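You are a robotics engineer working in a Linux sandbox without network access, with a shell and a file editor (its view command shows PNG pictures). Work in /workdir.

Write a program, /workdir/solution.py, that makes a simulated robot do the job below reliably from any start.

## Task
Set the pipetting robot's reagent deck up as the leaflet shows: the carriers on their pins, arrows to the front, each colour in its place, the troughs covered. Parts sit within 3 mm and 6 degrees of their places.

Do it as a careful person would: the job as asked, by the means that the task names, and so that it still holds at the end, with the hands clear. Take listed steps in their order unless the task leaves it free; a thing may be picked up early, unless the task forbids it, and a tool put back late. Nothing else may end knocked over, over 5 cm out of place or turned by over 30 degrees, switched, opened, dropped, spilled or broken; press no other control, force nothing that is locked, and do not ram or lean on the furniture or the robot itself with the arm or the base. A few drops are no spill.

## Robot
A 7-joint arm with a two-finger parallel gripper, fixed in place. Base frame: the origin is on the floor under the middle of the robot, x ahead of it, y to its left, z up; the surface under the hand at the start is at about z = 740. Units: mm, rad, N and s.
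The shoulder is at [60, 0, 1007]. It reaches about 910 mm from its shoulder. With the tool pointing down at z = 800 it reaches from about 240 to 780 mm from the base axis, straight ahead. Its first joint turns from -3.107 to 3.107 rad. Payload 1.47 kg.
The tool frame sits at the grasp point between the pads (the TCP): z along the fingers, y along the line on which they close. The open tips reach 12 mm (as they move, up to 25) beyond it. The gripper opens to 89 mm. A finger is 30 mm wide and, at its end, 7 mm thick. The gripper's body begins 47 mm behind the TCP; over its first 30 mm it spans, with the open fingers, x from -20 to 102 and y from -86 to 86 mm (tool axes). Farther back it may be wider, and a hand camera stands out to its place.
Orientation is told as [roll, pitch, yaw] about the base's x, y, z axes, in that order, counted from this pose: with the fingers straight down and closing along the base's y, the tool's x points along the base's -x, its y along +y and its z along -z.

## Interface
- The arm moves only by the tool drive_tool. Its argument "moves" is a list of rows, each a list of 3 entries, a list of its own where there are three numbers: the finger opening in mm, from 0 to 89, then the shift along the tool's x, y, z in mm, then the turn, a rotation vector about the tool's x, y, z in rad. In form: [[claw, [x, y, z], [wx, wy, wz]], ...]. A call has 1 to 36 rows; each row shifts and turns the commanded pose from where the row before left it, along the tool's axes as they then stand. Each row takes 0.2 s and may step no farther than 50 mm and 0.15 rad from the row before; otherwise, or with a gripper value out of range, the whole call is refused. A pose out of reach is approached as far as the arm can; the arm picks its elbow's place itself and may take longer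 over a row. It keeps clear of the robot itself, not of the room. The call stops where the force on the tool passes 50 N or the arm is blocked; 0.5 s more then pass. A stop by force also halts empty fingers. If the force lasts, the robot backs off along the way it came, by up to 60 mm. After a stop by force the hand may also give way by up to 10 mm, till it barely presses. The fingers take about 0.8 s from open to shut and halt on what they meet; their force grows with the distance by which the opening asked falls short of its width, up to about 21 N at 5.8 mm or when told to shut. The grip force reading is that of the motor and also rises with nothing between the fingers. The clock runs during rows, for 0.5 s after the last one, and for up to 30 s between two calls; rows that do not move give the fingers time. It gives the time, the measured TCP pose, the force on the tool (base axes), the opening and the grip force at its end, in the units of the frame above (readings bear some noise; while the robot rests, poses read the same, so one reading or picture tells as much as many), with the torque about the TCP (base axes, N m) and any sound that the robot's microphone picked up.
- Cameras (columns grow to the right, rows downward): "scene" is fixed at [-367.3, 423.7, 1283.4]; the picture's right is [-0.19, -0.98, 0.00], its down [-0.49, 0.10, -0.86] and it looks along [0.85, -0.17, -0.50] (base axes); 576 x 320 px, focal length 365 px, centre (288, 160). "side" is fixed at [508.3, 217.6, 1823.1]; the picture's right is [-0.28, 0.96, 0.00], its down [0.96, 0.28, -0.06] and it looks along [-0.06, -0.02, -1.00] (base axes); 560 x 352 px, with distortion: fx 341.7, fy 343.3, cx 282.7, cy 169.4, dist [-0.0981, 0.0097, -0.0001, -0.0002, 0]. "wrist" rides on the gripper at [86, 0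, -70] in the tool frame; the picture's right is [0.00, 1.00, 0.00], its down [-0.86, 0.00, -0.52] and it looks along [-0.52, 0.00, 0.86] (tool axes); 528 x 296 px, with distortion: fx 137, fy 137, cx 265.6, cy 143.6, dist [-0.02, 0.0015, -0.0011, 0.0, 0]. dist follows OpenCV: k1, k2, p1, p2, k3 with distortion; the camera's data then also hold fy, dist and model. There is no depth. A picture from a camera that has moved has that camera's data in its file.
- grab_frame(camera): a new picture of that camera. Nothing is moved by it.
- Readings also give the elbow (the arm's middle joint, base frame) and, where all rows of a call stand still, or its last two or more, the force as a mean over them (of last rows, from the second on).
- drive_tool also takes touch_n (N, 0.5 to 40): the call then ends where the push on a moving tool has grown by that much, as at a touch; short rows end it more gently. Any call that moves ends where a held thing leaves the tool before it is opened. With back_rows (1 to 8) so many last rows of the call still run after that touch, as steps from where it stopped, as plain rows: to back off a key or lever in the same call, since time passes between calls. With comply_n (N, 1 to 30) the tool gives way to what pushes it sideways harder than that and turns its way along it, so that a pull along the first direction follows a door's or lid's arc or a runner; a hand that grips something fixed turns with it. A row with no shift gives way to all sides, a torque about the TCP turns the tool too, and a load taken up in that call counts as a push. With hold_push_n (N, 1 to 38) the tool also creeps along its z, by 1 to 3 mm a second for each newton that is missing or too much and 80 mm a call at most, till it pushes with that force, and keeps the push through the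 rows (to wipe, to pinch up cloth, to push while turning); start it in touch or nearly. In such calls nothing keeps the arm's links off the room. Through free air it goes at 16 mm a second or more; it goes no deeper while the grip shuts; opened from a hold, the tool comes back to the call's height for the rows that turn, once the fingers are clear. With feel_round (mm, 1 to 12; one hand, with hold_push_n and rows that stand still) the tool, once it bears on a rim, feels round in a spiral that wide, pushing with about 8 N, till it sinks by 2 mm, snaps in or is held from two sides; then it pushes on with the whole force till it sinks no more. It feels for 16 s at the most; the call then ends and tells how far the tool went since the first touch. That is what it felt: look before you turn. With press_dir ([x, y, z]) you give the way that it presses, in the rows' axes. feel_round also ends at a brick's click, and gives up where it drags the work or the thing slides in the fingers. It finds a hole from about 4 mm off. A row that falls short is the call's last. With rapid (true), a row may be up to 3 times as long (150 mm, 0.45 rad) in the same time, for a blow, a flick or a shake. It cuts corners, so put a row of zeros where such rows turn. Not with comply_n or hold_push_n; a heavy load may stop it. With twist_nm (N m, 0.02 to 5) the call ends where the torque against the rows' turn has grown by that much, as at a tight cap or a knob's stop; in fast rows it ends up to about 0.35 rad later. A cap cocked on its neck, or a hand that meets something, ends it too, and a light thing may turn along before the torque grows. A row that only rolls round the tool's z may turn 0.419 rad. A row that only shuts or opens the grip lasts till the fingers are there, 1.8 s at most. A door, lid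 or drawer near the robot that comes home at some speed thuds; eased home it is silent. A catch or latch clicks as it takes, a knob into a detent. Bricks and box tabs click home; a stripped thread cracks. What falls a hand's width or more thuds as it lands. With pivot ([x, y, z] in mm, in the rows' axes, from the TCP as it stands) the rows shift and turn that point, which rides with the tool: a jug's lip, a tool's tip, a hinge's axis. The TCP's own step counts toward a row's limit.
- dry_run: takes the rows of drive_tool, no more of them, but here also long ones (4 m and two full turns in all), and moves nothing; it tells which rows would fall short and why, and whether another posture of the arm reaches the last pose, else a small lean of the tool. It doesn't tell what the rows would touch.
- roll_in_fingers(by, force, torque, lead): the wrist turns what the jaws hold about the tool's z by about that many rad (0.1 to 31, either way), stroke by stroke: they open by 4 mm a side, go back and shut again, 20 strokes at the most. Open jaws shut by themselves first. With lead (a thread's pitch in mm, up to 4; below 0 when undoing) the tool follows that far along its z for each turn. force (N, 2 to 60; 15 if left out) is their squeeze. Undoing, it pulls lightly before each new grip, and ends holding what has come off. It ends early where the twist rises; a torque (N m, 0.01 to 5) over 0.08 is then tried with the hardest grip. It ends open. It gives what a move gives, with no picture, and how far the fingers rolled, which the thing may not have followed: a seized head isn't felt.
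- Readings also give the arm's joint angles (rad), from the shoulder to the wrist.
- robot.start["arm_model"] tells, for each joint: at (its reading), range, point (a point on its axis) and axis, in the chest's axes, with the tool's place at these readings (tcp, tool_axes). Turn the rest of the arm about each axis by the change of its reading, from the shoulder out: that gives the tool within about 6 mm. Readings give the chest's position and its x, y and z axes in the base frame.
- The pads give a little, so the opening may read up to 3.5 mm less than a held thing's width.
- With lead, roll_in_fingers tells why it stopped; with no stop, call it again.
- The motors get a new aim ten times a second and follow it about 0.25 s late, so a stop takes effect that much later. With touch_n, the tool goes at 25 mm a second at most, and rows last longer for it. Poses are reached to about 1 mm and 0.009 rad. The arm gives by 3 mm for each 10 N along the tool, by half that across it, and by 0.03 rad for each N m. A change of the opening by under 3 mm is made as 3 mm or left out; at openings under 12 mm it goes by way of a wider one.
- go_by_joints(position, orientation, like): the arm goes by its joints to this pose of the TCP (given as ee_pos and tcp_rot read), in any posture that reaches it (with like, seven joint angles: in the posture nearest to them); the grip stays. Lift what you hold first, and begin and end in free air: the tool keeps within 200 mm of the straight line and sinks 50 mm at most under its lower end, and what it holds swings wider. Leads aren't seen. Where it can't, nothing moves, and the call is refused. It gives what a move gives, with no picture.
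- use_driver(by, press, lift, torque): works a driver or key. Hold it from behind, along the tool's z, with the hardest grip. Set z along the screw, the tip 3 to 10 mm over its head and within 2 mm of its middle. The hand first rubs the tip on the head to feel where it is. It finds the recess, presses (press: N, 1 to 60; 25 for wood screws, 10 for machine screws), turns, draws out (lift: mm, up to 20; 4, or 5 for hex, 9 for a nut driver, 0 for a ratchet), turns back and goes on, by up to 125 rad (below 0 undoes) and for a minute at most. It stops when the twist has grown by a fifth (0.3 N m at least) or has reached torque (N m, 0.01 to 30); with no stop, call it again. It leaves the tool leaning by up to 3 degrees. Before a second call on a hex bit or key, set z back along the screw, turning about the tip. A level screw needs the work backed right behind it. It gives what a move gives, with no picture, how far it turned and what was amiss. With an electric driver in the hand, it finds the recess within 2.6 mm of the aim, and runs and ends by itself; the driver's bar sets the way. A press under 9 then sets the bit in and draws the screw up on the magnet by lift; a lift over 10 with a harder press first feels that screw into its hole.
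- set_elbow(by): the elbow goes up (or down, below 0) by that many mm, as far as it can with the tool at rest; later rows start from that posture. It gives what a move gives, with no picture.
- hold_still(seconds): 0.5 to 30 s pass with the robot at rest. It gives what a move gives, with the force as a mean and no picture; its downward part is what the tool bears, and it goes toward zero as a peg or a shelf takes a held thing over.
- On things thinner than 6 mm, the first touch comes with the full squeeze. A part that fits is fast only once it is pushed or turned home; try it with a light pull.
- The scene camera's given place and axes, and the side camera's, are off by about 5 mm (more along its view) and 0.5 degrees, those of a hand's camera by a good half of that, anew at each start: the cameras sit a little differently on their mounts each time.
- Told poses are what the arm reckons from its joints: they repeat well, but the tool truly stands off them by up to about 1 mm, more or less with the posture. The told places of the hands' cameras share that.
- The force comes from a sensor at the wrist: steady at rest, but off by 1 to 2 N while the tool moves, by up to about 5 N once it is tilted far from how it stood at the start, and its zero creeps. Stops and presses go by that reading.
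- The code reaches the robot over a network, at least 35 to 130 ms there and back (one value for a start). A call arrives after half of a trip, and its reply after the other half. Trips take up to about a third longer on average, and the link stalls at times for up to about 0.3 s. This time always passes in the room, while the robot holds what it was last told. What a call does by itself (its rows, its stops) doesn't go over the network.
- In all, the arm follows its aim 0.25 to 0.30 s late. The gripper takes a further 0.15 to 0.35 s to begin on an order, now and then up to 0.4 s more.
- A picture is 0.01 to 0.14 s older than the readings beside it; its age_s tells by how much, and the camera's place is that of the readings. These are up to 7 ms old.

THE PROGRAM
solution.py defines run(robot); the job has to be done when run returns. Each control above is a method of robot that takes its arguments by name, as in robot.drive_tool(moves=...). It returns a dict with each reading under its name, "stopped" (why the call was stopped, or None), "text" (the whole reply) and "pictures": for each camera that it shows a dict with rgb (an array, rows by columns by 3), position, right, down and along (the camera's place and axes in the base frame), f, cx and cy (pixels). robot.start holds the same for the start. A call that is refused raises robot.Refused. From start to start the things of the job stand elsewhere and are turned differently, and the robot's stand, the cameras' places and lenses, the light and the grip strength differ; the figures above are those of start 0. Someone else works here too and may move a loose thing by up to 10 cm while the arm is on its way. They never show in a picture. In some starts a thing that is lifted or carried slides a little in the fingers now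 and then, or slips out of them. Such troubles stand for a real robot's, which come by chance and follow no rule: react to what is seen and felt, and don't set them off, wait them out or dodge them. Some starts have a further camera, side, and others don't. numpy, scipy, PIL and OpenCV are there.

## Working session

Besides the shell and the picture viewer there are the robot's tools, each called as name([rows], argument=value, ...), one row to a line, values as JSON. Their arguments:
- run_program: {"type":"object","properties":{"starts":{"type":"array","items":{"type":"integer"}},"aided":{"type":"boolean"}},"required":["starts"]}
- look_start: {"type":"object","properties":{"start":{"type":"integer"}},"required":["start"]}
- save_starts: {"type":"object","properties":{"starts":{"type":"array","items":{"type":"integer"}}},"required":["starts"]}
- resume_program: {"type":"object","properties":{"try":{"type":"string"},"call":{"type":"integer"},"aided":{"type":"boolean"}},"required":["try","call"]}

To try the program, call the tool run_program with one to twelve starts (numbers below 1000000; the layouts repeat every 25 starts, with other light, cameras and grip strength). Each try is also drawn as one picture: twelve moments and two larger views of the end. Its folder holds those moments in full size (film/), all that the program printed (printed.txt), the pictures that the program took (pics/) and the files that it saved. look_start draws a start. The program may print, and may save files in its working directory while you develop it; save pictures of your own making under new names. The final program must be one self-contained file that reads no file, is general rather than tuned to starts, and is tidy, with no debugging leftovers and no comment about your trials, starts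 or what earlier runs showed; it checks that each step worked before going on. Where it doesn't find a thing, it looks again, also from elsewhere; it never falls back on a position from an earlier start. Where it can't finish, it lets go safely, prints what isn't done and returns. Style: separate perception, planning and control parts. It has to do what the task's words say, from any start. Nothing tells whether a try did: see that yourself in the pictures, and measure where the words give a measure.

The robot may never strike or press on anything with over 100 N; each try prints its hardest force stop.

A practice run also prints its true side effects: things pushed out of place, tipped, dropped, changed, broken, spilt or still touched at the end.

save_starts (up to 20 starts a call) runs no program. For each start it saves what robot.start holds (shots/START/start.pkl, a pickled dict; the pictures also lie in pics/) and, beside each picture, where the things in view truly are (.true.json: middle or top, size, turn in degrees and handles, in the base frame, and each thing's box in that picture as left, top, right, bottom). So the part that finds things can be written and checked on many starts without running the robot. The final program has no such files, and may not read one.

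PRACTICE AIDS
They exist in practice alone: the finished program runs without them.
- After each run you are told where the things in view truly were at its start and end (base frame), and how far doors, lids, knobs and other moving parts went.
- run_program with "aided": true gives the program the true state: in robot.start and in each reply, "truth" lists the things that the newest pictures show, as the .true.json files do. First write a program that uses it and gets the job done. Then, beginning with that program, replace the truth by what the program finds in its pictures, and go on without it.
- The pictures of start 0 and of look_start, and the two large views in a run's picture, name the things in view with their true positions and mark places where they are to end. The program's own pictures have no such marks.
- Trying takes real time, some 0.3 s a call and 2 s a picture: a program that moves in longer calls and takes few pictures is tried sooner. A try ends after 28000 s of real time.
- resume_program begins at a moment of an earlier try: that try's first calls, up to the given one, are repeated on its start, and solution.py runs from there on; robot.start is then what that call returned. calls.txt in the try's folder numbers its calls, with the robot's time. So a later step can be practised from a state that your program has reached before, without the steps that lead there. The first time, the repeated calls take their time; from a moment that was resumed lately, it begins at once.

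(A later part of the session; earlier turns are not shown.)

```bash
cd /workdir; cat src/a_head* src/b_geom* src/c_kit* src/d_body*
```

```text
"""Set up the pipetting robot's reagent deck as its leaflet shows.

The hand camera is calibrated on the deck plate and surveys the bench.  Then each
part in turn is looked at closely, gripped, measured again in the fingers, lowered
into its place under force watch and checked.  A part that lies on its side, upside
down or at the edge of reach is first set down on a free spot and gripped anew.

Sections: geometry, the kit, the robot's body, perception, planning, control, the job.
Units are mm, rad and N.  Poses are 4 x 4 matrices in the robot's base frame.
"""
import copy
import itertools
from dataclasses import dataclass
from functools import cache, cached_property

import cv2
import numpy as np
from scipy.spatial.transform import Rotation


# ======================================================================== geometry

X, Y, Z = np.eye(3)


def pose(place=(0, 0, 0), turn=(0, 0, 0)):
    """The pose with this origin and this rotation (a vector or a matrix)."""
    turn = np.asarray(turn, float)
    out = np.eye(4)
    out[:3, :3] = turn if turn.ndim == 2 else cv2.Rodrigues(turn)[0]
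    out[:3, 3] = place
    return out


def poses(places, turns):
    """A stack of poses from rows of origins and rotation matrices."""
    out = np.tile(np.eye(4), (len(turns), 1, 1))
    out[:, :3, :3], out[:, :3, 3] = turns, places
    return out


def matrices(vectors):
    """Rotation matrices from rows of rotation vectors."""
    return Rotation.from_rotvec(vectors).as_matrix()


def spin(vector):
    """The pose that only turns, by this rotation vector."""
    return pose(turn=vector)


def inverse(T):
    return pose(-T[:3, :3].T @ T[:3, 3], T[:3, :3].T)


def carry(T, points):
    """Points of a frame as they lie outside it; a stack of poses gives a stack of results."""
    points = np.asarray(points, float)
    origin = T[..., :3, 3] if points.ndim == 1 or T.ndim == 2 else T[:, None, :3, 3]
    return points @ np.swapaxes(T[..., :3, :3], -1, -2) + origin


def shifted(T, by):
    return pose(by) @ T


def turn_between(A, B):
    """The rotation vector, in the base's axes, that turns pose A into pose B."""
    return Rotation.from_matrix(B[:3, :3] @ A[:3, :3].T).as_rotvec()


def blend(A, B, share):
    """The pose at this share of the straight way from A to B."""
    turn = spin(share * turn_between(A, B))[:3, :3]
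    return pose(A[:3, 3] + share * (B[:3, 3] - A[:3, 3]), turn @ A[:3, :3])


def norm(vectors):
    return np.linalg.norm(vectors, axis=-1)


def unit(vectors):
    return vectors / (norm(vectors)[..., None] + 1e-12)


def distance(A, B):
    return norm(A[:3, 3] - B[:3, 3])


def wrap(angle):
    return (angle + np.pi) % (2 * np.pi) - np.pi


def tilt(T):
    """The angle between a pose's z axis and the vertical."""
    return np.arccos(np.clip(T[2, 2], -1, 1))


def in_batches(function, stack, size):
    """Apply a function to a long stack bit by bit, which spares memory."""
    return np.concatenate([function(stack[first:first + size]) for first in range(0, max(1, len(stack)), size)])


class Solid:
    """A box, or a cylinder about its own z, with the given half sizes."""

    def __init__(self, frame, half, is_round=False):
        self.frame, self.half, self.is_round = frame, np.asarray(half, float), is_round
        self.radius = norm(self.half)

    @classmethod
    def between(cls, xs, ys, zs, is_round=False):
        spans = np.array([xs, ys, zs], float)
        return cls(pose(spans.mean(1)), abs(spans[:, 1] - spans[:, 0]) / 2, is_round)

    def moved(self, T):
        return Solid(T @ self.frame, self.half, self.is_round)

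    def local(self, points):
        return (points - self.frame[:3, 3]) @ self.frame[:3, :3]

    def gap(self, points):
        """The signed distance of points from the surface."""
        q = abs(self.local(points))
        if self.is_round:
            q = np.stack([norm(q[..., :2]), q[..., 2]], -1) - self.half[1:]
        else:
            q = q - self.half
        return norm(np.maximum(q, 0)) + np.minimum(q.max(-1), 0)

    def crossing(self, starts, ends, margin=0.0):
        """At which share of the way each line enters the solid, grown by the margin; inf if never."""
        start, half = self.local(starts), self.half + margin
        ray = self.local(ends) - start + 1e-9
        low, high = (-half - start) / ray, (half - start) / ray
        enter, leave = np.minimum(low, high).max(-1), np.maximum(low, high).min(-1)
        if self.is_round:
            a, b, c = ((u[..., :2] * v[..., :2]).sum(-1) for u, v in ((ray, ray), (ray, start), (start, start)))
            root = np.sqrt(np.maximum(b * b - a * (c - half[0] ** 2), 0))
            enter, leave = np.maximum(enter, (-b - root) / a), np.minimum(leave, (-b + root) / a)
        return np.where((enter < leave) & (leave > 0), enter, np.inf)

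    def surface(self, step):
        """Points that cover the surface, about a step apart."""
        ticks = [np.linspace(-1, 1, int(np.ceil(2 * h / step)) + 1) for h in self.half]
        grid = np.stack(np.meshgrid(*ticks), -1).reshape(-1, 3)
        grid = grid[abs(grid).max(1) == 1]
        if self.is_round:
            grid[:, :2] = unit(grid[:, :2]) * abs(grid[:, :2]).max(1, keepdims=True)
        return carry(self.frame, grid * self.half)



# ========================================================================= the kit

TABLE = 740.0                        # the bench top in the base frame
BOARD, PLATE = 8.0, 22.5             # the tops of the kit's board and deck plate above the bench
LANES, PIN = (-82, 0, 82), 76.5      # the pins stand at these x, and at y = -PIN and +PIN
CARRIER, POCKET = 20.0, 15.0         # a carrier's height and the depth of its pockets


def outline(width, length=None, corner=0.0, at=(0, 0)):
    """An anticlockwise rectangle with rounded corners; without a length, a circle."""
    if length is None:
        length, corner = width, width / 2
    angles = (np.arange(24 if corner else 4) + 0.5) * np.pi / (12 if corner else 2)
    out = np.stack([np.cos(angles), np.sin(angles)], 1)
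    return at + np.sign(out) * (np.array([width, length]) / 2 - corner) + 1.004 * corner * out


def at_height(points, z):
    return np.column_stack([points, np.broadcast_to(z, len(points))])


def between(low, high, step):
    """The middles of equal stretches, each about a step long."""
    count = max(1, round((high - low) / step))
    return low + (np.arange(count) + 0.5) * (high - low) / count


def walk(polygon, step):
    """Evenly spaced points round a polygon, and its direction at each."""
    sides = np.roll(polygon, -1, 0) - polygon
    ends = np.cumsum(norm(sides))
    way = between(0, ends[-1], min(step, ends[-1] / 6))
    side = np.searchsorted(ends, way)
    along = unit(sides[side])
    return polygon[side] + sides[side] - (ends[side] - way)[:, None] * along, along


def is_within(polygon, points):
    contour = polygon.astype(np.float32)
    return np.array([cv2.pointPolygonTest(contour, tuple(p[:2]), False) > 0 for p in points], bool)


class Shape:
    """A thing's solids, visible edges and coloured skin.  Its origin is the middle of its foot.

    An edge row holds a point, a direction and the normals of the two faces that meet there.
    Details are edges that help a close fit but are too fine to search by.
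    A skin row holds a point and a normal.
    """

    def __init__(self, step):
        self.step, self.solids, self.skin = step, [], {}
        self.edges = self.details = np.zeros((0, 4, 3))

    def add_edges(self, *columns):
        self.edges = np.vstack([self.edges, np.stack(np.broadcast_arrays(*columns), 1)])

    def add_skin(self, colour, points, normals):
        rows = np.stack(np.broadcast_arrays(points, normals), 1)
        self.skin[colour] = np.vstack([self.skin.get(colour, rows[:0]), rows])

    def blank(self, polygon, z):
        """Take the skin off a patch of a level face."""
        for colour, rows in self.skin.items():
            self.skin[colour] = rows[~(is_within(polygon, rows[:, 0]) & (rows[:, 0, 2] == z))]
        return self

    def prism(self, polygon, bottom, top, colour, rims=(-1, 1)):
        """Add an upright prism; rims names its visible ends, -1 below and 1 above."""
        (x0, y0), (x1, y1) = polygon.min(0), polygon.max(0)
        is_round = len(polygon) > 4 and np.ptp(norm(polygon - polygon.mean(0))) < 0.01
        self.solids.append(Solid.between((x0, x1), (y0, y1), (bottom, top), is_round))
        points, along = walk(polygon, self.step)
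        along = at_height(along, 0)
        grid = np.array(list(itertools.product(between(x0, x1, self.step), between(y0, y1, self.step))))
        self.blank(polygon, bottom)
        for side in rims:
            z = top if side > 0 else bottom
            self.add_edges(at_height(points, z), along, side * Z, np.cross(along, Z))
            self.add_skin(colour, at_height(grid[is_within(polygon, grid)], z), side * Z)
        walls = np.cross(at_height(unit(np.roll(polygon, -1, 0) - polygon), 0), Z)
        for z in between(bottom, top, self.step):
            self.add_edges(at_height(polygon, z), Z, walls, np.roll(walls, 1, 0))
            self.add_skin(colour, at_height(points, z), np.cross(along, Z))
        return self

    def mark(self, polygon, z, side=1, colour=None):
        """Draw an outline on an upper or lower face: a hole's rim or a printed sign."""
        points, along = walk(polygon, self.step)
        self.add_edges(at_height(points, z), at_height(along, 0), side * Z, side * Z)
        self.blank(polygon, z)
        if colour:
            self.add_skin(colour, at_height([polygon.mean(0)], z), side * Z)
        return self

    def moved(self, T):
        out = Shape(self.step)
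        out.solids = [solid.moved(T) for solid in self.solids]
        out.edges = self.edges @ T[:3, :3].T
        out.edges[:, 0] += T[:3, 3]
        for colour, rows in self.skin.items():
            out.add_skin(colour, carry(T, rows[:, 0]), rows[:, 1] @ T[:3, :3].T)
        return out

    def with_edges_along(self, direction):
        out = copy.copy(self)
        edges = np.vstack([self.edges, self.details])
        out.edges = edges[abs(edges[:, 1] @ direction) > 0.6]
        return out

    @cached_property
    def holds(self):
        """The solids by which the thing may be gripped."""
        return self.solids[:1]

    @cached_property
    def hull(self):
        return np.vstack([solid.surface(self.step) for solid in self.solids])

    @cached_property
    def corners(self):
        """Few points that still tell where the shape touches the ground."""
        return np.vstack([solid.surface(max(12, self.size.max() / 8)) for solid in self.solids])

    @cached_property
    def size(self):
        return np.ptp(self.hull, axis=0)

    @cached_property
    def middle(self):
        return self.hull.min(0) + self.size / 2


def carrier_shape(width, colour, ink, pockets):
    """A bar with a hole for a pin at each end, two arrows at its front (-y) and pockets."""
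    shape = Shape(6).prism(outline(width, 174, 4), 0, CARRIER, colour)
    for y, bore in ((-PIN, 6.7), (PIN, 9.7)):
        shape.mark(outline(bore, at=(0, y)), CARRIER).mark(outline(bore, at=(0, y)), 0, -1)
    for x in (-11, 11):
        shape.mark(np.array([(x - 4.5, -75.3), (x, -84), (x + 4.5, -75.3)]), CARRIER, colour=ink)
    for pocket in pockets:
        shape.mark(pocket, CARRIER)
    return shape


def trough_shape(colour):
    return Shape(5).prism(outline(28, 58), 0, 40, colour).mark(outline(22, 52), 40)


def lid_shape():
    """A plug, a plate and a handle."""
    shape = Shape(4).prism(outline(21, 51), 0, 7.5, "orange", rims=(-1,))
    shape.prism(outline(28, 58), 7.5, 10, "orange").prism(outline(12, 28), 10, 23, "orange", rims=(1,))
    shape.holds = shape.solids[1:]
    return shape


def vial_shape(colour):
    """A foot, a body with a white label round it and a cap."""
    shape = Shape(4).prism(outline(14), 0, 2, colour, rims=())
    shape.prism(outline(16), 2, 25, colour, rims=(-1,)).prism(outline(16.2), 25, 35, "white")
    shape.prism(outline(16), 35, 47, colour, rims=()).prism(outline(17.6), 47, 59, colour, rims=(1,))
    shape.holds = [Solid.between((-8.8, 8.8), (-8.8, 8.8), (2, 59), True)]
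    return shape


def rack_shape():
    """A block with a field of tips on it; the mouths of the outer ones show well."""
    shape, mouths = Shape(5).prism(outline(44, 58), 0, 35.5, "purple").blank(outline(36, 54), 35.5), Shape(5)
    for spot in itertools.product((-13.5, 13.5), np.linspace(-22.5, 22.5, 6)):
        mouths.mark(outline(7.4, at=spot), 46).mark(outline(3.3, at=spot), 46)
    shape.solids.append(Solid.between((-17, 17), (-26, 26), (35.5, 46)))
    shape.details = mouths.edges
    return shape


def cup_shape():
    return Shape(5).prism(outline(38), 0, 54, "grey").mark(outline(33.2), 54)


def deck_shape(with_board):
    """The deck plate with its pins and the storage rack beside it; y runs toward the back."""
    shape = Shape(12)
    if with_board:
        shape.prism(outline(820, 270, at=(0, -15)), 0, BOARD, "board", rims=(1,))
    shape.prism(outline(250, 200), BOARD, PLATE - 0.5, "plate", rims=(1,))
    shape.prism(outline(170, 34, 4, at=(249, -110)), BOARD, 24, "white", rims=(1,))
    for x in (181.5, 226.5, 271.5, 316.5):
        shape.mark(outline(17, at=(x, -110)), 24)
    shape.solids += [Solid.between((x - 4, x + 4), (y - 4, y + 4), (BOARD, 35), True)
                     for x in LANES for y in (-PIN, PIN)]
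    return shape


def leaflet_shape():
    """A sheet that leans back on a strut; the origin is the middle of its lower edge."""
    shape = Shape(10).prism(outline(420, 297, at=(0, 148.5)), -2, 0, "white", rims=(1,))
    shape = shape.moved(pose((0, 0, 2), X * np.radians(62)))
    shape.solids += [Solid.between((-210, 210), (0, 193), (0, 3))]
    return shape


UPRIGHT, UPSIDE_DOWN = np.eye(4), spin(Y * np.pi)
ON_SIDE, ON_END = [spin(Y * np.pi / 2), spin(-Y * np.pi / 2)], [spin(X * np.pi / 2), spin(-X * np.pi / 2)]


@dataclass(eq=False)
class Part:
    """A loose part, and its place: on the deck or on the part that bears it."""
    name: str
    shape: Shape
    colour: str
    seat: tuple                     # where its foot belongs, in the frame of what bears it
    bearer: "Part" = None
    symmetry: int = 2               # how many turns about its z axis look alike; 0 if round
    depth: float = POCKET           # how far it sinks into its place
    pose: np.ndarray = None         # where it was last seen or put
    is_seated: bool = False

    @property
    def can_be_seated(self):
        return self.bearer is None or self.bearer.is_seated

    @property
    def middle(self):
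        return carry(self.pose, self.shape.middle)

    @property
    def stances(self):
        """The ways in which it can lie on a level top."""
        if self.symmetry == 0:
            return [UPRIGHT, UPSIDE_DOWN, ON_END[0]]
        return [UPRIGHT, UPSIDE_DOWN] + ON_SIDE[::self.symmetry] + ON_END[::self.symmetry]

    @property
    def flips(self):
        """The half turns that change its looks but hardly its outline."""
        axes = {0: [X], 1: [X, Y, Z], 2: []}[self.symmetry]
        return [pose(self.shape.middle, axis * np.pi) @ pose(-self.shape.middle) for axis in axes]

    @property
    def solids(self):
        return [solid.moved(self.pose) for solid in self.shape.solids]


def leaflet_steps():
    """The parts in the order of the leaflet's steps, each with its place."""
    floor = CARRIER - POCKET
    trough_ys = {"white": -35, "brown": 35}
    vial_ys = {"red": -54, "yellow": -18, "green": 18, "blue": 54}
    rack_y, cup_y = -34, 40
    kinds = [("trough carrier", 40, "black", "white", [outline(29.3, 59.3, at=(0, y)) for y in trough_ys.values()]),
             ("vial carrier", 34, "white", "ink", [outline(17, at=(0, y)) for y in vial_ys.values()]),
             ("tip carrier", 56, "teal", "white", [outline(45.3, 59.3, at=(0, rack_y)), outline(39, at=(0, cup_y))])]
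    carriers = [Part(name, carrier_shape(width, colour, ink, pockets), colour, (x, 0, PLATE), symmetry=1, depth=11)
                for x, (name, width, colour, ink, pockets) in zip(LANES, kinds)]
    troughs = [Part(f"{colour} trough", trough_shape(colour), colour, (0, y, floor), carriers[0])
               for colour, y in trough_ys.items()]
    lids = [Part(f"lid of the {trough.name}", lid_shape(), "orange", (0, 0, 32.5), trough, depth=7.5)
            for trough in troughs]
    vials = [Part(f"{colour} vial", vial_shape(colour), colour, (0, y, floor), carriers[1], symmetry=0)
             for colour, y in vial_ys.items()]
    return carriers + troughs + lids + vials + [
        Part("used tip cup", cup_shape(), "grey", (0, cup_y, floor), carriers[2], symmetry=0),
        Part("tip rack", rack_shape(), "purple", (0, rack_y, floor), carriers[2])]

# ================================================================ the robot's body

FULL_OPENING = 89.0
FINGERS_DOWN = np.diag([-1.0, 1.0, -1.0])


def tip_reach(opening):
    """How far the fingertips stand out beyond the TCP; they swing on 55 mm links."""
    return np.sqrt(55.0 ** 2 - (opening / 2 - 9) ** 2) - 30


def finger_solids(opening):
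    face, tip = opening / 2, tip_reach(opening)
    links = [(15.5, 0, 7.5, tip - 7, tip), (15.5, 0, 14.3, tip - 38, tip - 7),
             (15.5, 2, 23, tip - 52, tip - 38), (11, 0, 42, -95, tip - 50)]
    return [Solid.between((-x, x), (side * (face + y0), side * (face + y1)), (z0, z1))
            for side in (-1, 1) for x, y0, y1, z0, z1 in links]


HAND_SOLIDS = [Solid.between((-22, 22), (-53, 53), (-77, -45)),
               Solid.between((-60, 38), (-53, 53), (-150, -77)),
               Solid.between((-46, 46), (-46, 46), (-380, -150), True)]
CAMERA_SOLIDS = [Solid.between((72, 120), (-16, 16), (-106, -58)),
                 Solid.between((38, 80), (-8, 8), (-132, -80))]


def tool_pose(place, heading, lean=0.0):
    """Fingers down with the camera toward the heading, then leant about the closing line.

    A lean above zero brings the fingertips toward the camera's side.
    """
    return pose(place, (spin(Z * (heading + np.pi)) @ pose(turn=FINGERS_DOWN) @ spin(Y * lean))[:3, :3])


class Kinematics:
    """The arm in its plain posture: elbow up, in the plane of shoulder and wrist."""

    FREE, SPARE = [0, 1, 3, 4, 5, 6], np.array([0.1] * 6 + [0.2])

    def __init__(self, start):
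        model = start["arm_model"]
        chest = pose(start["chest position"], np.transpose(start["chest axes"]))
        self.at, self.limits = np.array(model["at"]), np.array(model["range"])
        self.points = carry(chest, model["point"])
        self.axes = unit(np.array(model["axis"]) @ chest[:3, :3].T)
        self.tool = chest @ pose(model["tcp"], np.transpose(model["tool_axes"]))
        self.shoulder = self.points[0]

    def forward(self, joints):
        """Tool poses, and the joints' points and axes, for rows of joint angles."""
        T = np.tile(np.eye(4), (len(joints), 1, 1))
        points, axes = [], []
        for point, axis, angle in zip(self.points, self.axes, (joints - self.at).T):
            points.append(T[:, :3, :3] @ point + T[:, :3, 3])
            axes.append(T[:, :3, :3] @ axis)
            link = np.tile(np.eye(4), (len(joints), 1, 1))
            link[:, :3, :3] = Rotation.from_rotvec(angle[:, None] * axis).as_matrix()
            link[:, :3, 3] = point - link[:, :3, :3] @ point
            T = T @ link
        return T @ self.tool, np.stack(points, 1), np.stack(axes, 1)

    def solve(self, goals):
        """Joint angles for tool poses, and whether each is reached with room to spare."""
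        goals = np.asarray(goals)
        wrist = goals[:, :3, 3] - 250 * goals[:, :3, 2] - self.shoulder
        bearing = np.arctan2(wrist[:, 1], wrist[:, 0])
        closing = np.arctan2(-goals[:, 0, 1], goals[:, 1, 1])
        joints = np.tile([0, 0.1, 0, 2.0, 0, 1.1, 0], (len(goals), 1))
        joints[:, 0], joints[:, 6] = bearing, wrap(bearing - closing - np.pi)
        for _ in range(25):
            T, points, axes = self.forward(joints)
            turn = Rotation.from_matrix(goals[:, :3, :3] @ T[:, :3, :3].transpose(0, 2, 1))
            miss = np.hstack([(goals - T)[:, :3, 3] / 300, turn.as_rotvec()])
            if abs(miss).max() < 1e-3:
                break
            slope = np.dstack([np.cross(axes, T[:, None, :3, 3] - points) / 300, axes])[:, self.FREE]
            step = np.linalg.solve(slope @ slope.transpose(0, 2, 1) + 2e-3 * np.eye(6),
                                   slope @ miss[..., None])[..., 0]
            joints[:, self.FREE] += step / np.maximum(1, abs(step).max(1, keepdims=True) / 0.5)
        joints[:, 6] = wrap(joints[:, 6])
        inside = (joints > self.limits[:, 0] + self.SPARE) & (joints < self.limits[:, 1] - self.SPARE)
        bent = joints[:, 3] > 0.65
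        return joints, (abs(miss).max(1) < 5e-3) & inside.all(1) & bent
```

```bash
cd /workdir; cat src/e_perception.py
```

```text
# ====================================================================== perception

# Red less green and blue less green as shares of the sum, how far they spread, and the range
# of the brightness's logarithm, all with the deck plate as white.
COLOURS = {
    "black": (0, 0.01, 0.04, -3, -0.7), "ink": (0, -0.01, 0.06, -3, -0.15),
    "grey": (0, 0.005, 0.035, -1.3, -0.1), "plate": (0, 0, 0.06, -0.3, 0.35),
    "white": (0.012, -0.015, 0.035, -0.5, 2), "board": (-0.055, 0.075, 0.05, -1, -0.1),
    "teal": (-0.19, 0.01, 0.07, -1.6, 0.1), "orange": (0.26, -0.135, 0.065, -1, 1),
    "brown": (0.14, -0.08, 0.055, -2, -0.45), "red": (0.32, -0.005, 0.08, -1.5, 1),
    "yellow": (0.08, -0.26, 0.085, -1.4, 1), "green": (-0.24, -0.15, 0.095, -1.7, 1),
    "blue": (-0.1, 0.22, 0.06, -1.6, 1), "purple": (0.075, 0.2, 0.065, -1.4, 1)}
SATURATION = (0.75, 1.35)       # how much paler or deeper a colour may look in gloss and shade
ENOUGH = np.array([0.42, 0.27, 12])     # the least colour match, edge match and number of edges
LENIENT = 0.6                   # the share of that which does where a part is expected
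NUDGE = 130.0                   # how far from its last place a part is looked for at first


class View:
    """A picture of the hand camera, freed of distortion, with the maps drawn from it."""

    def __init__(self, picture, tool, opening):
        self.f, self.centre = picture["f"], np.array([picture["cx"], picture["cy"]]) - 0.5
        square = np.array([[self.f, 0, self.centre[0]], [0, self.f, self.centre[1]], [0, 0, 1]])
        lens = square.copy()
        lens[1, 1] = picture.get("fy", self.f)
        self.size = np.array(picture["rgb"].shape[1::-1])
        grid = cv2.initUndistortRectifyMap(lens, np.array(picture.get("dist", [0.0] * 5)), None, square,
                                           tuple(self.size), cv2.CV_32FC1)
        self.rgb = cv2.remap(picture["rgb"].astype(np.float32), *grid, cv2.INTER_CUBIC,
                             borderMode=cv2.BORDER_REPLICATE)
        axes = Rotation.from_matrix(np.transpose([picture["right"], picture["down"], picture["along"]]))
        self.told = pose(picture["position"], axes.as_matrix())
        self.tool, self.opening = tool, opening
        self.hand = [solid.moved(tool) for solid in finger_solids(opening) + HAND_SOLIDS[:1]]
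        self.correct(np.eye(4), np.percentile(self.rgb, 85, axis=(0, 1)))

    def correct(self, mount, white):
        """Take on the camera's true place on its mount and its white balance."""
        self.frame, self.white, self.maps = self.told @ mount, white, {}
        self.eye, self.inward = self.frame[:3, 3], inverse(self.frame)
        return self

    def pixels(self, points):
        """Project points given in the camera's frame; tell which fall into the picture."""
        depth = points[..., 2:]
        uv = self.f * points[..., :2] / np.maximum(depth, 1) + self.centre
        return uv, (depth[..., 0] > 10) & ((uv > 3) & (uv < self.size - 4)).all(-1)

    def sees(self, points, solids=()):
        """Which points are in the picture and hidden neither by the hand nor by the solids."""
        seen = self.pixels(carry(self.inward, points))[1]
        for group, margin in ((self.hand, 0.5), (solids, -0.4)):
            for solid in group:
                seen[seen] = solid.crossing(self.eye, points[seen], margin) >= 1
        return seen

    @cached_property
    def is_open(self):
        """The pixels that the hand does not cover."""
        mask = np.ones(self.size[::-1], np.uint8)
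        for solid in self.hand:
            uv = self.pixels(carry(inverse(self.told), solid.surface(100)))[0]
            cv2.fillConvexPoly(mask, cv2.convexHull(uv.round().astype(np.int32)), 0)
        return cv2.erode(mask, np.ones((5, 5))) > 0

    def rays(self, uv):
        return at_height((uv - self.centre) / self.f, 1) @ self.frame[:3, :3].T

    def evidence(self, colour, blur):
        """How well each pixel fits a colour; for None, its edge strength along the doubled angle.

        The maps of the edges and of the last two colours are kept.
        """
        maps = self.maps[colour] = self.maps.pop(colour, {})
        for stale in [name for name in self.maps if name][:-2]:
            del self.maps[stale]
        if blur not in maps:
            spread = cv2.GaussianBlur(self._colour_map(*COLOURS[colour]) if colour else self._edge_map(), (0, 0), blur)
            if colour is None:
                spread *= (0.4 + blur) / np.maximum(1, (0.4 + blur) * cv2.magnitude(*cv2.split(spread)))[..., None]
            maps[blur] = spread.astype(np.float16)
        return maps[blur]

    def _colour_map(self, red, blue, spread, darkest, brightest):
        r, g, b = cv2.split(np.maximum(cv2.GaussianBlur(self.rgb, (0, 0), 0.7), 0) / self.white.astype(np.float32))
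        total = r + g + b + 0.15
        r, b, light = (r - g) / total, (b - g) / total, np.log(total / 3)
        depth = np.clip((r * red + b * blue) / (red ** 2 + blue ** 2 + 1e-9), *SATURATION)
        off = ((r - depth * red) ** 2 + (b - depth * blue) ** 2) / spread ** 2
        off += ((light - np.clip(light, darkest, brightest)) / 0.15) ** 2
        return 1 / (1 + off ** 2)

    def _edge_map(self):
        smooth = cv2.GaussianBlur(self.rgb, (0, 0), 0.9)
        across, down = (cv2.Sobel(smooth, -1, *order) / 4 for order in ((1, 0), (0, 1)))
        xx, yy, xy = ((a * b).sum(-1) for a, b in ((across, across), (down, down), (across, down)))
        scale = cv2.dilate(xx + yy, np.ones((3, 3))) + self.faint(smooth.mean(-1)) ** 2
        return (np.dstack([xx - yy, 2 * xy]) / scale[..., None]).astype(np.float32)

    def faint(self, brightness):
        """The contrast at which an edge counts by half."""
        return 0.06 * brightness + 0.03 * self.white.mean()

    def sample(self, uv):
        uv = uv.astype(np.float32)
        return cv2.remap(self.rgb, uv[..., 0], uv[..., 1], cv2.INTER_LINEAR, borderMode=cv2.BORDER_REPLICATE)

    def colours_at(self, points):
        """The colours of those of the points that are in sight."""
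        return self.sample(self.pixels(carry(self.inward, points))[0][None])[0, self.sees(points)]


def facing(points, normals, eyes):
    """The cosine between each face's normal and the way to each eye."""
    squares = (eyes ** 2).sum(-1)[..., None] - 2 * eyes @ points.T + (points ** 2).sum(1)
    return (eyes @ normals.T - (points * normals).sum(1)) / np.sqrt(squares + 1)


def showing(edges, eyes):
    """Which edges show from each eye: marks and creases on faces toward it, smooth edges in outline."""
    first, second = (facing(edges[:, 0], edges[:, i], eyes) for i in (2, 3))
    bend = (edges[:, 2] * edges[:, 3]).sum(1)
    return np.where((bend > 0.7) & (bend < 0.999), first * second < 0,
                    np.maximum(first, second) > np.where(bend > 0.7, 0.4, 0.15))


def trace(shape, T, view, reach, solids):
    """Look across a shape's edges for the picture's edges, up to reach pixels away.

    Gives the edge points and their gradients (pixels a mm) in the camera's frame,
    how far off the picture's edge lies from each, and how distinct that is (0 to 1).
    """
    edges = np.vstack([shape.edges, shape.details])
    edges = edges[showing(edges, carry(inverse(T), view.eye))]
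    edges = edges[view.sees(carry(T, edges[:, 0]), [s.moved(T) for s in shape.solids] + solids)]
    points, along = carry(view.inward @ T, edges[:, 0]), edges[:, 1] @ (view.inward @ T)[:3, :3].T
    if not len(points):
        return points, points, np.zeros(0), np.zeros(0)
    plane = np.cross(points, along)
    plane /= norm(plane[:, :2])[:, None] + 1e-9
    normal, steps = plane[:, None, :2], np.arange(-reach - 1, reach + 1.01, 0.25)
    line = view.pixels(points)[0][:, None] + steps[:, None] * normal
    profile = np.mean([view.sample(line + k * normal[..., ::-1] * [1, -1]) for k in (-1, 0, 1)], axis=0)
    rise, steps = norm(profile[:, 6:] - profile[:, :-6]), steps[4:-4]
    before, here, after = rise[:, :-2], rise[:, 1:-1], rise[:, 2:]
    peaks = here * ((here >= before) & (here > after))
    best = np.arange(len(points)), np.argmax(peaks * np.exp(-0.6 * (steps / reach) ** 2), 1)
    bend = np.minimum(before - 2 * here + after, -1e-6)
    offset = steps[best[1]] + np.clip(0.125 * ((before - after) / bend)[best], -0.25, 0.25)
    faint = view.faint(profile.mean((1, 2)))
    return points, plane * view.f / points[:, 2:], offset, peaks[best] ** 2 / (peaks[best] ** 2 + faint ** 2)


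def fit(shape, start, views, slack, solids=(), reaches=(4, 3, 2, 1.5), axes=np.eye(3), mount=None):
    """Move a shape's pose until its edges lie on those of the pictures.

    slack tells how far the pose is expected to be off, along and about the given axes.
    Given a mount, the camera's place on it is fitted too, and comes back with the pose.
    """
    slack = np.r_[slack, np.repeat([3, 0.006], 3) * (mount is not None)] + 1e-6
    T, middle, change = start, carry(start, shape.middle), np.zeros(12)
    for reach in reaches:
        rows, offsets, weights = [], [], []
        for view in views:
            points, slope, offset, weight = trace(shape, T, view, reach, list(solids))
            lever, outward = (carry(view.frame, points) - middle) @ axes, slope @ view.inward[:3, :3] @ axes
            rows.append(np.hstack([outward, np.cross(lever, outward), -slope, -np.cross(points, slope)]))
            offsets.append(offset)
            weights.append(weight)
        rows, offsets, weights = np.vstack(rows), np.concatenate(offsets), np.concatenate(weights)
        step = np.zeros(12)
        for scale in reach * np.array([1, 0.5, 0.3, 0.3]):
            pull = rows.T * (weights / (1 + ((offsets - rows @ step) / scale) ** 2))
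            step = np.linalg.solve(pull @ rows + np.diag(slack ** -2), pull @ offsets - change / slack ** 2)
        change += step
        T = pose(middle + axes @ change[:3], axes @ change[3:6]) @ shifted(start, -middle)
        if mount is not None:
            for view in views:
                view.correct(mount @ pose(change[6:9], change[9:]), view.white)
    return T if mount is None else (T, mount @ pose(change[6:9], change[9:]))


def matches(shape, guesses, views, blur, thin=1, solids=None):
    """How well each of many poses fits the pictures: in colour and in edges, both 0 to 1,
    and how many edges it shows.  Lengthwise and crosswise edges must both be there.
    """
    edges = shape.edges[np.random.default_rng(0).permutation(len(shape.edges))[::thin]]
    lengthwise = abs(edges[:, 1, shape.size.argmax()]) > 0.99
    kinds = [rows for rows in (edges[lengthwise], edges[~lengthwise]) if len(rows)]
    layers = [(1 + i, None, rows) for i, rows in enumerate(kinds)]
    layers += [(0, colour, rows[::thin * (1 + len(rows) // 150)]) for colour, rows in shape.skin.items()]
    sums, counts, shown = np.zeros((3, 1 + len(kinds), len(guesses)))
    for view in views:
        frames = view.inward @ guesses
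        eyes = -np.einsum("nji,nj->ni", frames[:, :3, :3], frames[:, :3, 3])
        weight = np.minimum(1, 200 / norm(eyes - shape.middle)) ** 3
        for group, colour, rows in layers:
            guess, row = np.nonzero(facing(rows[:, 0], rows[:, 1], eyes) > 0.25 if colour else showing(rows, eyes))
            points = carry(frames, rows[:, 0])[guess, row]
            uv, seen = view.pixels(points)
            column, line = np.rint(uv * seen[:, None]).astype(int).T
            seen &= view.is_open[line, column] if solids is None else view.sees(carry(view.frame, points), solids)
            value = view.evidence(colour, blur)[line, column].astype(float)
            if not colour:
                along = np.einsum("nij,nj->ni", frames[guess, :3, :3], rows[row, 1])
                x, y = unit(along[:, :2] - points[:, :2] * (along[:, 2:] / points[:, 2:])).T
                value = value[:, 0] * (y * y - x * x) - value[:, 1] * 2 * x * y
            sums[group] += weight * np.bincount(guess, value * seen, len(guesses))
            number = np.bincount(guess, seen, len(guesses))
            counts[group] += weight * number
            shown[group] = np.maximum(shown[group], number)
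    means = sums / (counts + 3 / thin)
    edge = 1 / (1 / np.maximum(means[1:] + 0.1, 0.01)).mean(0) - 0.1
    return means[0], edge, shown[1:].sum(0)


def rate(shape, guesses, views, blur, thin=1, solids=None):
    """One figure to rank poses by: of two equal fits, the one that explains more edges wins."""
    colour, edge, shown = matches(shape, guesses, views, blur, thin, solids)
    return colour * (edge + 0.05) * np.sqrt(shown)


def settle(shape, guesses, ground):
    """Lower or lift poses until the shape rests on the ground."""
    def lifts(batch):
        corners = carry(batch, shape.corners)
        return (ground(corners) - corners[..., 2]).max(1)

    guesses[:, 2, 3] += in_batches(lifts, guesses, 1000)
    return guesses


def propose(shape, colour, stances, views, ground, region, count, rng):
    """Poses that lay a level edge of the shape along an edge, near its colour, in a picture."""
    rays, weights = [], []
    for view in views:
        edge = view.evidence(None, 1).astype(np.float32)
        strength = norm(edge)
        is_ridge = (strength > 0.4) & (strength > 0.85 * cv2.dilate(strength, np.ones((3, 3))))
        weight = (is_ridge & view.is_open) * view.evidence(colour, 2)
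        line, column = np.nonzero(weight > 0.05)
        angle = np.arctan2(edge[line, column, 1], edge[line, column, 0]) / 2
        uv = np.stack([column, line], 1)
        ray, beside = view.rays(uv), view.rays(uv + np.stack([-np.sin(angle), np.cos(angle)], 1))
        way = (TABLE + 25 - view.eye[2]) / np.minimum(ray[:, 2], -1e-3)
        keep = region(view.eye + way[:, None] * ray)
        rays.append(np.stack(np.broadcast_arrays(view.eye, ray, np.cross(ray, beside)), 1)[keep])
        weights.append((weight[line, column] / np.maximum(way, 200))[keep])
    rays, weights = np.vstack(rays), np.concatenate(weights).astype(float)
    if not len(rays):
        return np.zeros((0, 4, 4))
    guesses = []
    for stance in stances:
        lying = shape.moved(stance)
        level = lying.edges[(abs(lying.edges[:, 1, 2]) < 0.01) & (lying.edges[:, 2:, 2].max(1) > 0.4)]
        share = count // 2 if stance is stances[0] else count // (2 * len(stances) - 2)
        eye, ray, plane = rays[rng.choice(len(rays), share, p=weights / weights.sum())].transpose(1, 0, 2)
        point, along = level[rng.integers(len(level), size=share), :2].transpose(1, 0, 2)
        yaw = np.arctan2(plane[:, 0], -plane[:, 1]) - np.arctan2(along[:, 1], along[:, 0])
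        turns = matrices(np.outer(yaw + np.pi * rng.integers(2, size=share), Z))
        origin = eye + ray * (TABLE + 25 - eye[:, 2:]) / ray[:, 2:]
        for _ in range(2):
            height = ground(origin) + point[:, 2] - lying.hull[:, 2].min()
            origin = eye + ray * ((height - eye[:, 2]) / ray[:, 2])[:, None] - np.einsum("nij,nj->ni", turns, point)
< truncated lines 268-280 >
...g):
    """The few poses within a region that match the pictures best, by breeding good guesses."""
    guesses = propose(shape, colour, stances, views, ground, region, count, rng)
    if not len(guesses):
        return []
    lever, stretch = shape.size.max() / 2, np.clip(shape.size / 60, 0.7, 3)
    scores = in_batches(lambda batch: rate(shape, batch, views, 2.5, 3), guesses, 2000)
    for keep, scatter, blur, thin in ((80, 6, 2.5, 3), (40, 4, 2.5, 3), (24, 3, 1.5, 2), (12, 2, 1, 2), (8, 1.2, 1, 1)):
        guesses = guesses[leaders(carry(guesses, shape.middle), scores, keep)]
        brood = np.repeat(guesses, 24, 0)
        noise = rng.normal(size=(len(brood), 6)) * scatter * (np.arange(len(brood)) % 24 > 0)[:, None]
        noise[:, 3:5] *= 2 * (len(stances) > 1) * (rng.random((len(brood), 1)) < 0.3)
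        middles = carry(brood, shape.middle) + np.einsum("nij,nj->ni", brood[:, :3, :3], noise[:, :3] * stretch)
        brood = poses(middles, matrices(noise[:, 3:] / lever) @ brood[:, :3, :3]) @ pose(-shape.middle)
        brood = settle(shape, brood, ground)
        scores = rate(shape, brood, views, blur, thin).reshape(-1, 24)
        guesses, scores = brood[scores.argmax(1) + 24 * np.arange(len(scores))], scores.max(1)
    return list(guesses[np.argsort(-scores)])


class Relief:
    """A map of heights over the bench in 1 mm cells, laid along the deck's axes."""

    CORNER, CELLS = np.array([-750, -450]), np.array([1500, 1000])

    def __init__(self, deck, heights=None):
        self.deck = deck
        self.heights = np.full(self.CELLS, deck[2, 3], np.float32) if heights is None else heights

    def cells(self, points):
        spots = (points[..., :2] - self.deck[:2, 3]) @ self.deck[:2, :2] - self.CORNER
        return np.clip(np.rint(spots).astype(int), 0, self.CELLS - 1)

    def __call__(self, points):
        cells = self.cells(points)
        return self.heights[cells[..., 0], cells[..., 1]]

    def plus(self, solids):
        """The map with these solids standing on it."""
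        heights = self.heights.copy()
        for solid in solids:
            cells = self.cells(Solid(solid.frame, solid.half).surface(1e4))
            (x0, y0), (x1, y1) = cells.min(0), cells.max(0) + 1
            floor = carry(self.deck, at_height(np.mgrid[x0:x1, y0:y1].reshape(2, -1).T + self.CORNER, 0))
            top = floor[:, 2] + 500 * (1 - solid.crossing(floor + 500 * Z, floor))
            heights[x0:x1, y0:y1] = np.maximum(heights[x0:x1, y0:y1], top.reshape(x1 - x0, -1))
        return Relief(self.deck, heights)

    def widened(self, by):
        """The map with everything on it grown sideways, or shrunk if by is below zero."""
        disc = cv2.getStructuringElement(cv2.MORPH_ELLIPSE, (2 * abs(by) + 1,) * 2)
        return Relief(self.deck, (cv2.dilate if by > 0 else cv2.erode)(self.heights, disc))


def level(part, T):
    """The nearest pose in which the part lies flat, and the angle that it is off that."""
    ups = [stance[2, :3] for stance in [UPRIGHT, UPSIDE_DOWN] + ON_SIDE + ON_END]
    if part.symmetry == 0:
        ups[2:] = [unit(T[2, :3] * [1, 1, 0])]
    up = T[:3, :3] @ max(ups, key=lambda up: up @ T[2, :3])
    middle, angle = carry(T, part.shape.middle), np.arccos(min(1, up[2]))
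    return pose(middle, unit(np.cross(up, Z)) * angle) @ shifted(T, -middle), angle


def judge(shape, T, views, solids):
    """How well one pose fits the pictures in colour and in edges, and how many edges it shows."""
    return np.ravel(matches(shape, T[None], views, 0.7, 1, [solid.moved(T) for solid in shape.solids] + solids))


def closeness(shape, T, views, solids):
    """How finely a pose's edges lie on those of the pictures, from 0 to 1."""
    offsets, weights = np.hstack([trace(shape, T, view, 1.5, solids)[2:] for view in views])
    return (weights / (1 + (offsets / 0.4) ** 2)).sum() / (len(weights) + 1)


def shows(shape, T, views, solids, strictness=1.0):
    """Whether the pictures bear out that the shape has this pose."""
    note('shows', judge(shape, T, views, solids))
    return (judge(shape, T, views, solids) > strictness * ENOUGH).all()


def refine(part, T, views, solids, ground, reaches=(4, 3, 2, 1.5)):
    """Fit a part's pose.  It is taken to lie level unless it clearly tilts, as on an edge it may."""
    shape, can_yaw = part.shape, part.symmetry > 0 or abs(T[2, 2]) < 0.5
    slack = [*(5 - 3.5 * abs(T[2, :3])), 0.15, 0.15, 0.15 * bool(part.symmetry)]
    free = fit(shape, T, views, slack, solids, reaches, T[:3, :3])
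    flat, angle = level(part, free)
    slack = [5, 5, 1.5, 0, 0, 0.1 * can_yaw]
    if angle * shape.size.max() < 3.5:
        return fit(shape, flat, views, slack, solids, (1.5, 1.5))
    flat = fit(shape, settle(shape, flat[None], ground)[0], views, slack, solids, reaches)
    doubt = 1.05 if np.ptp(ground(carry(free, shape.corners))) > 2 else 1.3
    as_flat, as_free = (judge(shape, T, views, solids)[:2].prod() for T in (flat, free))
    return flat if doubt * as_flat > as_free else free


class Bench:
    """What is known of the bench: the deck, the leaflet, the parts and the camera's errors."""

    def __init__(self):
        self.parts, self.rng = leaflet_steps(), np.random.default_rng(0)
        self.board, self.plate, self.sheet = deck_shape(True), deck_shape(False), leaflet_shape()
        self.deck = self.leaflet = self.white = self.floor = self.wide_floors = None
        self.mount = np.eye(4)

    def view(self, picture, tool, opening):
        view = View(picture, tool, opening)
        return view if self.white is None else view.correct(self.mount, self.white)

    def loose_solids(self, without=None):
        solids = [] if self.leaflet is None else [solid.moved(self.leaflet) for solid in self.sheet.solids]
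        return solids + [solid for part in self.parts if part is not without and part.pose is not None
                         for solid in part.solids]

    def solids(self, without=None):
        return [solid.moved(self.deck) for solid in self.board.solids] + self.loose_solids(without)

    def ground(self, part):
        """What the part could rest on."""
        return self.floor.plus(self.loose_solids(part)).widened(-2)

    def floor_within(self, margin):
        """The highest point of the bench and the deck within the margin of each spot."""
        if margin not in self.wide_floors:
            self.wide_floors[margin] = self.floor.widened(margin)
        return self.wide_floors[margin]

    def _lay_deck(self, deck):
        self.deck, self.wide_floors = deck, {}
        self.floor = Relief(deck).plus([solid.moved(deck) for solid in self.board.solids])

    def goal(self, part):
        """The pose that a part has in its place."""
        return (self.deck if part.bearer is None else part.bearer.pose) @ pose(part.seat)

    def is_home(self, part, T):
        """Whether a part with this pose sits in its place."""
        off = inverse(self.goal(part)) @ T
        turn = abs(wrap(np.arctan2(off[1, 0], off[0, 0]) * part.symmetry)) / max(1, part.symmetry)
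        note('miss', part, off)
        is_in_line = max(tilt(off), turn) < min(0.09, 5 / part.shape.size.max())
        return is_in_line and norm(off[:2, 3]) < 4 and abs(off[2, 3]) < 2.3

    def _find_standing(self, shape, colour, views, table, region):
        """The pose of a large thing that stands on the bench with its front to the robot, or None."""
        found = search(shape, colour, [UPRIGHT], views, lambda p: np.full(p.shape[:-1], table), region, 8000, self.rng)
        if not found:
            return None
        found = [T if inverse(T)[1, 3] < 0 else T @ spin(Z * np.pi) for T in found]
        found = np.array([fit(shape, T, views, [20, 20, 0, 0, 0, 0.1], reaches=(6, 4, 3, 2)) for T in found])
        colour, edge, shown = matches(shape, found, views, 1)
        best = np.argmax(colour * edge)
        note('standing', colour, edge, shown)
        return found[best] if colour[best] > 0.35 and edge[best] > 0.3 and shown[best] > 40 else None

    def find_deck(self, views):
        deck = self._find_standing(self.board, "plate", views, TABLE, lambda p: norm(p[..., :2]) < 900)
        if deck is not None:
            self._lay_deck(deck)
        return deck is not None

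    def find_leaflet(self, views):
        def is_behind_board(points):
            return carry(inverse(self.deck), points)[..., 1] > 120

        self.leaflet = self._find_standing(self.sheet, "white", views, self.deck[2, 3], is_behind_board)
        return self.leaflet is not None

    def calibrate(self, views):
        """Fit the camera's mount and white balance to views of the deck plate from several sides."""
        deck, self.mount = fit(self.plate, self.deck, views, [10, 10, 1, 0.005, 0.005, 0.03],
                               reaches=(8, 6, 4, 3, 2, 1.5, 1.5), mount=np.eye(4))
        self._lay_deck(pose(deck[:3, 3], Z * np.arctan2(deck[1, 0], deck[0, 0])))
        skin = self.plate.skin["plate"]
        points = carry(self.deck, skin[skin[:, 1, 2] > 0.9, 0])
        self.white = np.median(np.vstack([view.colours_at(points) for view in views]), axis=0)
        for view in views:
            view.correct(self.mount, self.white)
        return shows(self.plate, self.deck, views, [])

    def _best_fit(self, part, views, near, radius, effort):
        """The pose that fits best among those found by search, the last one known and the part's place."""
        def region(points):
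            x, y, _ = np.moveaxis(carry(inverse(self.deck), points), -1, 0)
            inside = (abs(x) < 580) & (y > -230) & (y < 400)
            return inside if near is None else inside & (norm((points - near)[..., :2]) < radius)

        def worth(T):
            colour, edge, shown = judge(part.shape, T, views, solids)
            return colour * (edge + 0.05) * np.sqrt(shown) * (0.8 if level(part, T)[1] > 0.01 else 1)

        def fine_worth(T):
            """A carrier on end shows little of its pockets, so it is taken to face as it did."""
            is_on_end = part.symmetry > 0 and abs(T[2, 1]) > 0.9
            is_as_before = part.pose is not None and norm(turn_between(T, part.pose)) < 0.5
            return worth(T) * closeness(part.shape, T, views, solids) * (1.4 if is_on_end and is_as_before else 1)

        solids, ground = self.solids(part), self.ground(part)
        found = search(part.shape, part.colour, part.stances, views, ground, region, 3000 * effort, self.rng)[:3]
        found += [] if part.pose is None else [part.pose]
        best = max((refine(part, T, views, solids, ground) for T in found), key=worth, default=None)
        if best is not None and part.flips:
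            best = max(best, *(refine(part, best @ flip, views, solids, ground) for flip in part.flips), key=fine_worth)
        if near is not None and part.can_be_seated and region(self.goal(part)[:3, 3]):
            home = fit(part.shape, self.goal(part), views, [0.6, 0.6, 0.1, 0, 0, 0.01], solids, (2.5, 1.5))
            note('home', part, home, best, worth)
            best = home if best is None or worth(home) > 0.85 * worth(best) else best
        note('find', part, best, views)
        return best

    def find(self, part, views, near=None, radius=NUDGE, effort=1):
        """Search for a part near a point, or all over the bench, and note its pose if it is found."""
        best = self._best_fit(part, views, near, radius, effort) if views else None
        if best is None or not shows(part.shape, best, views, self.solids(part)):
            return False
        part.pose = best
        return True

    def is_there(self, part, views):
        """Whether a part lies where it was last seen, for all that the pictures show of that spot."""
        def is_near(T, within):
            return T is not None and norm(carry(T, part.shape.middle) - part.middle) < within

        solids = self.solids(part)
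        if judge(part.shape, part.pose, views, solids)[2] < 1.5 * ENOUGH[2]:
            return True
        slack = [4, 4, 0.5, 0.01, 0.01, 0.03 * bool(part.symmetry)]
        seen = fit(part.shape, part.pose, views, slack, solids, (3, 2, 1.5))
        note('confirm', part, seen, views)
        if shows(part.shape, seen, views, solids, 1.15):
            return is_near(seen, 4.5)
        best = self._best_fit(part, views, part.middle, NUDGE, 1)
        return is_near(best, 9) and shows(part.shape, best, views, solids, LENIENT)

    def is_in_sight(self, part, view):
        points = carry(part.pose, part.shape.corners)
        return norm(points.mean(0) - view.eye) < 300 and view.sees(points, self.solids(part)).mean() > 0.7

    def in_hand(self, part, expected, view):
        """The pose of a held part, which can only have sunk or swung between the pads; None if unseen.

        The edges that run from pad to pad tell most, since shade blurs those beside the pads.
        """
        def merits(guesses, blur):
            colour, edge, shown = matches(crossbars, guesses, [view], blur, 1, pads)
            return colour * (edge + 0.1) * np.sqrt(shown / 20)

        shape, tool = part.shape, view.tool
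        crossbars = shape.with_edges_along(tool[:3, 1] @ expected[:3, :3])
        pads = [solid.moved(tool) for solid in finger_solids(view.opening - 3)]
        drops, swings = np.array(list(itertools.product(np.arange(-6, 24, 1.5), np.arange(-12, 13) * 0.05))).T
        pivot, down = tool @ pose((0, 0, tip_reach(view.opening) - 10)), unit(-tool[2, :3] * [1, 0, 1])
        guesses = pivot @ poses(np.outer(drops, down), matrices(np.outer(swings, Y))) @ inverse(pivot) @ expected
        odds = np.where(swings == 0, 1, 0.8 / (1 + (swings / 0.3) ** 2)) * (1 - 0.005 * abs(drops))
        scores = odds * merits(guesses, 1.2)
        best = [np.argmax(scores * (swings == 0)), *np.argsort(-scores)[:5]]
        starts = [(T, [0.25 + 2 * swing, 0.3, 1, 0.002, 0.018 if swing else 0.003, 0.002], (2.5, 1.5, 1.5))
                  for T, swing in zip(guesses[best], abs(swings[best]))]
        starts.append((expected, [0.7, 0.3, 0.7, 0.002, 0.003, 0.002], (5, 3, 1.5)))
        fitted = [fit(shape, T, [view], slack, pads, reaches, tool[:3, :3]) for T, slack, reaches in starts]
        scores = merits(np.array(fitted), 0.7) * np.sqrt([closeness(shape, T, [view], pads) for T in fitted])
        T = fitted[np.argmax(scores * np.append(odds[best], 1))]
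        note('in hand', part, T, [view], expected, 10 * scores)
        return T if shows(crossbars, T, [view], pads, LENIENT) else None

    def seat_as_seen(self, part, view, held):
        """A part's place as it shows in a picture from just above it."""
        shape, T = (self.plate, self.deck) if part.bearer is None else (part.bearer.shape, part.bearer.pose)
        solids = [s.moved(held) for s in part.shape.solids] + self.loose_solids(part.bearer)
        slack = [0.6, 0.6, 0, 0, 0, 0.5 / shape.size.max()]
        return fit(shape, T, [view], slack, solids, (2, 1.5, 1.5)) @ pose(part.seat)
```

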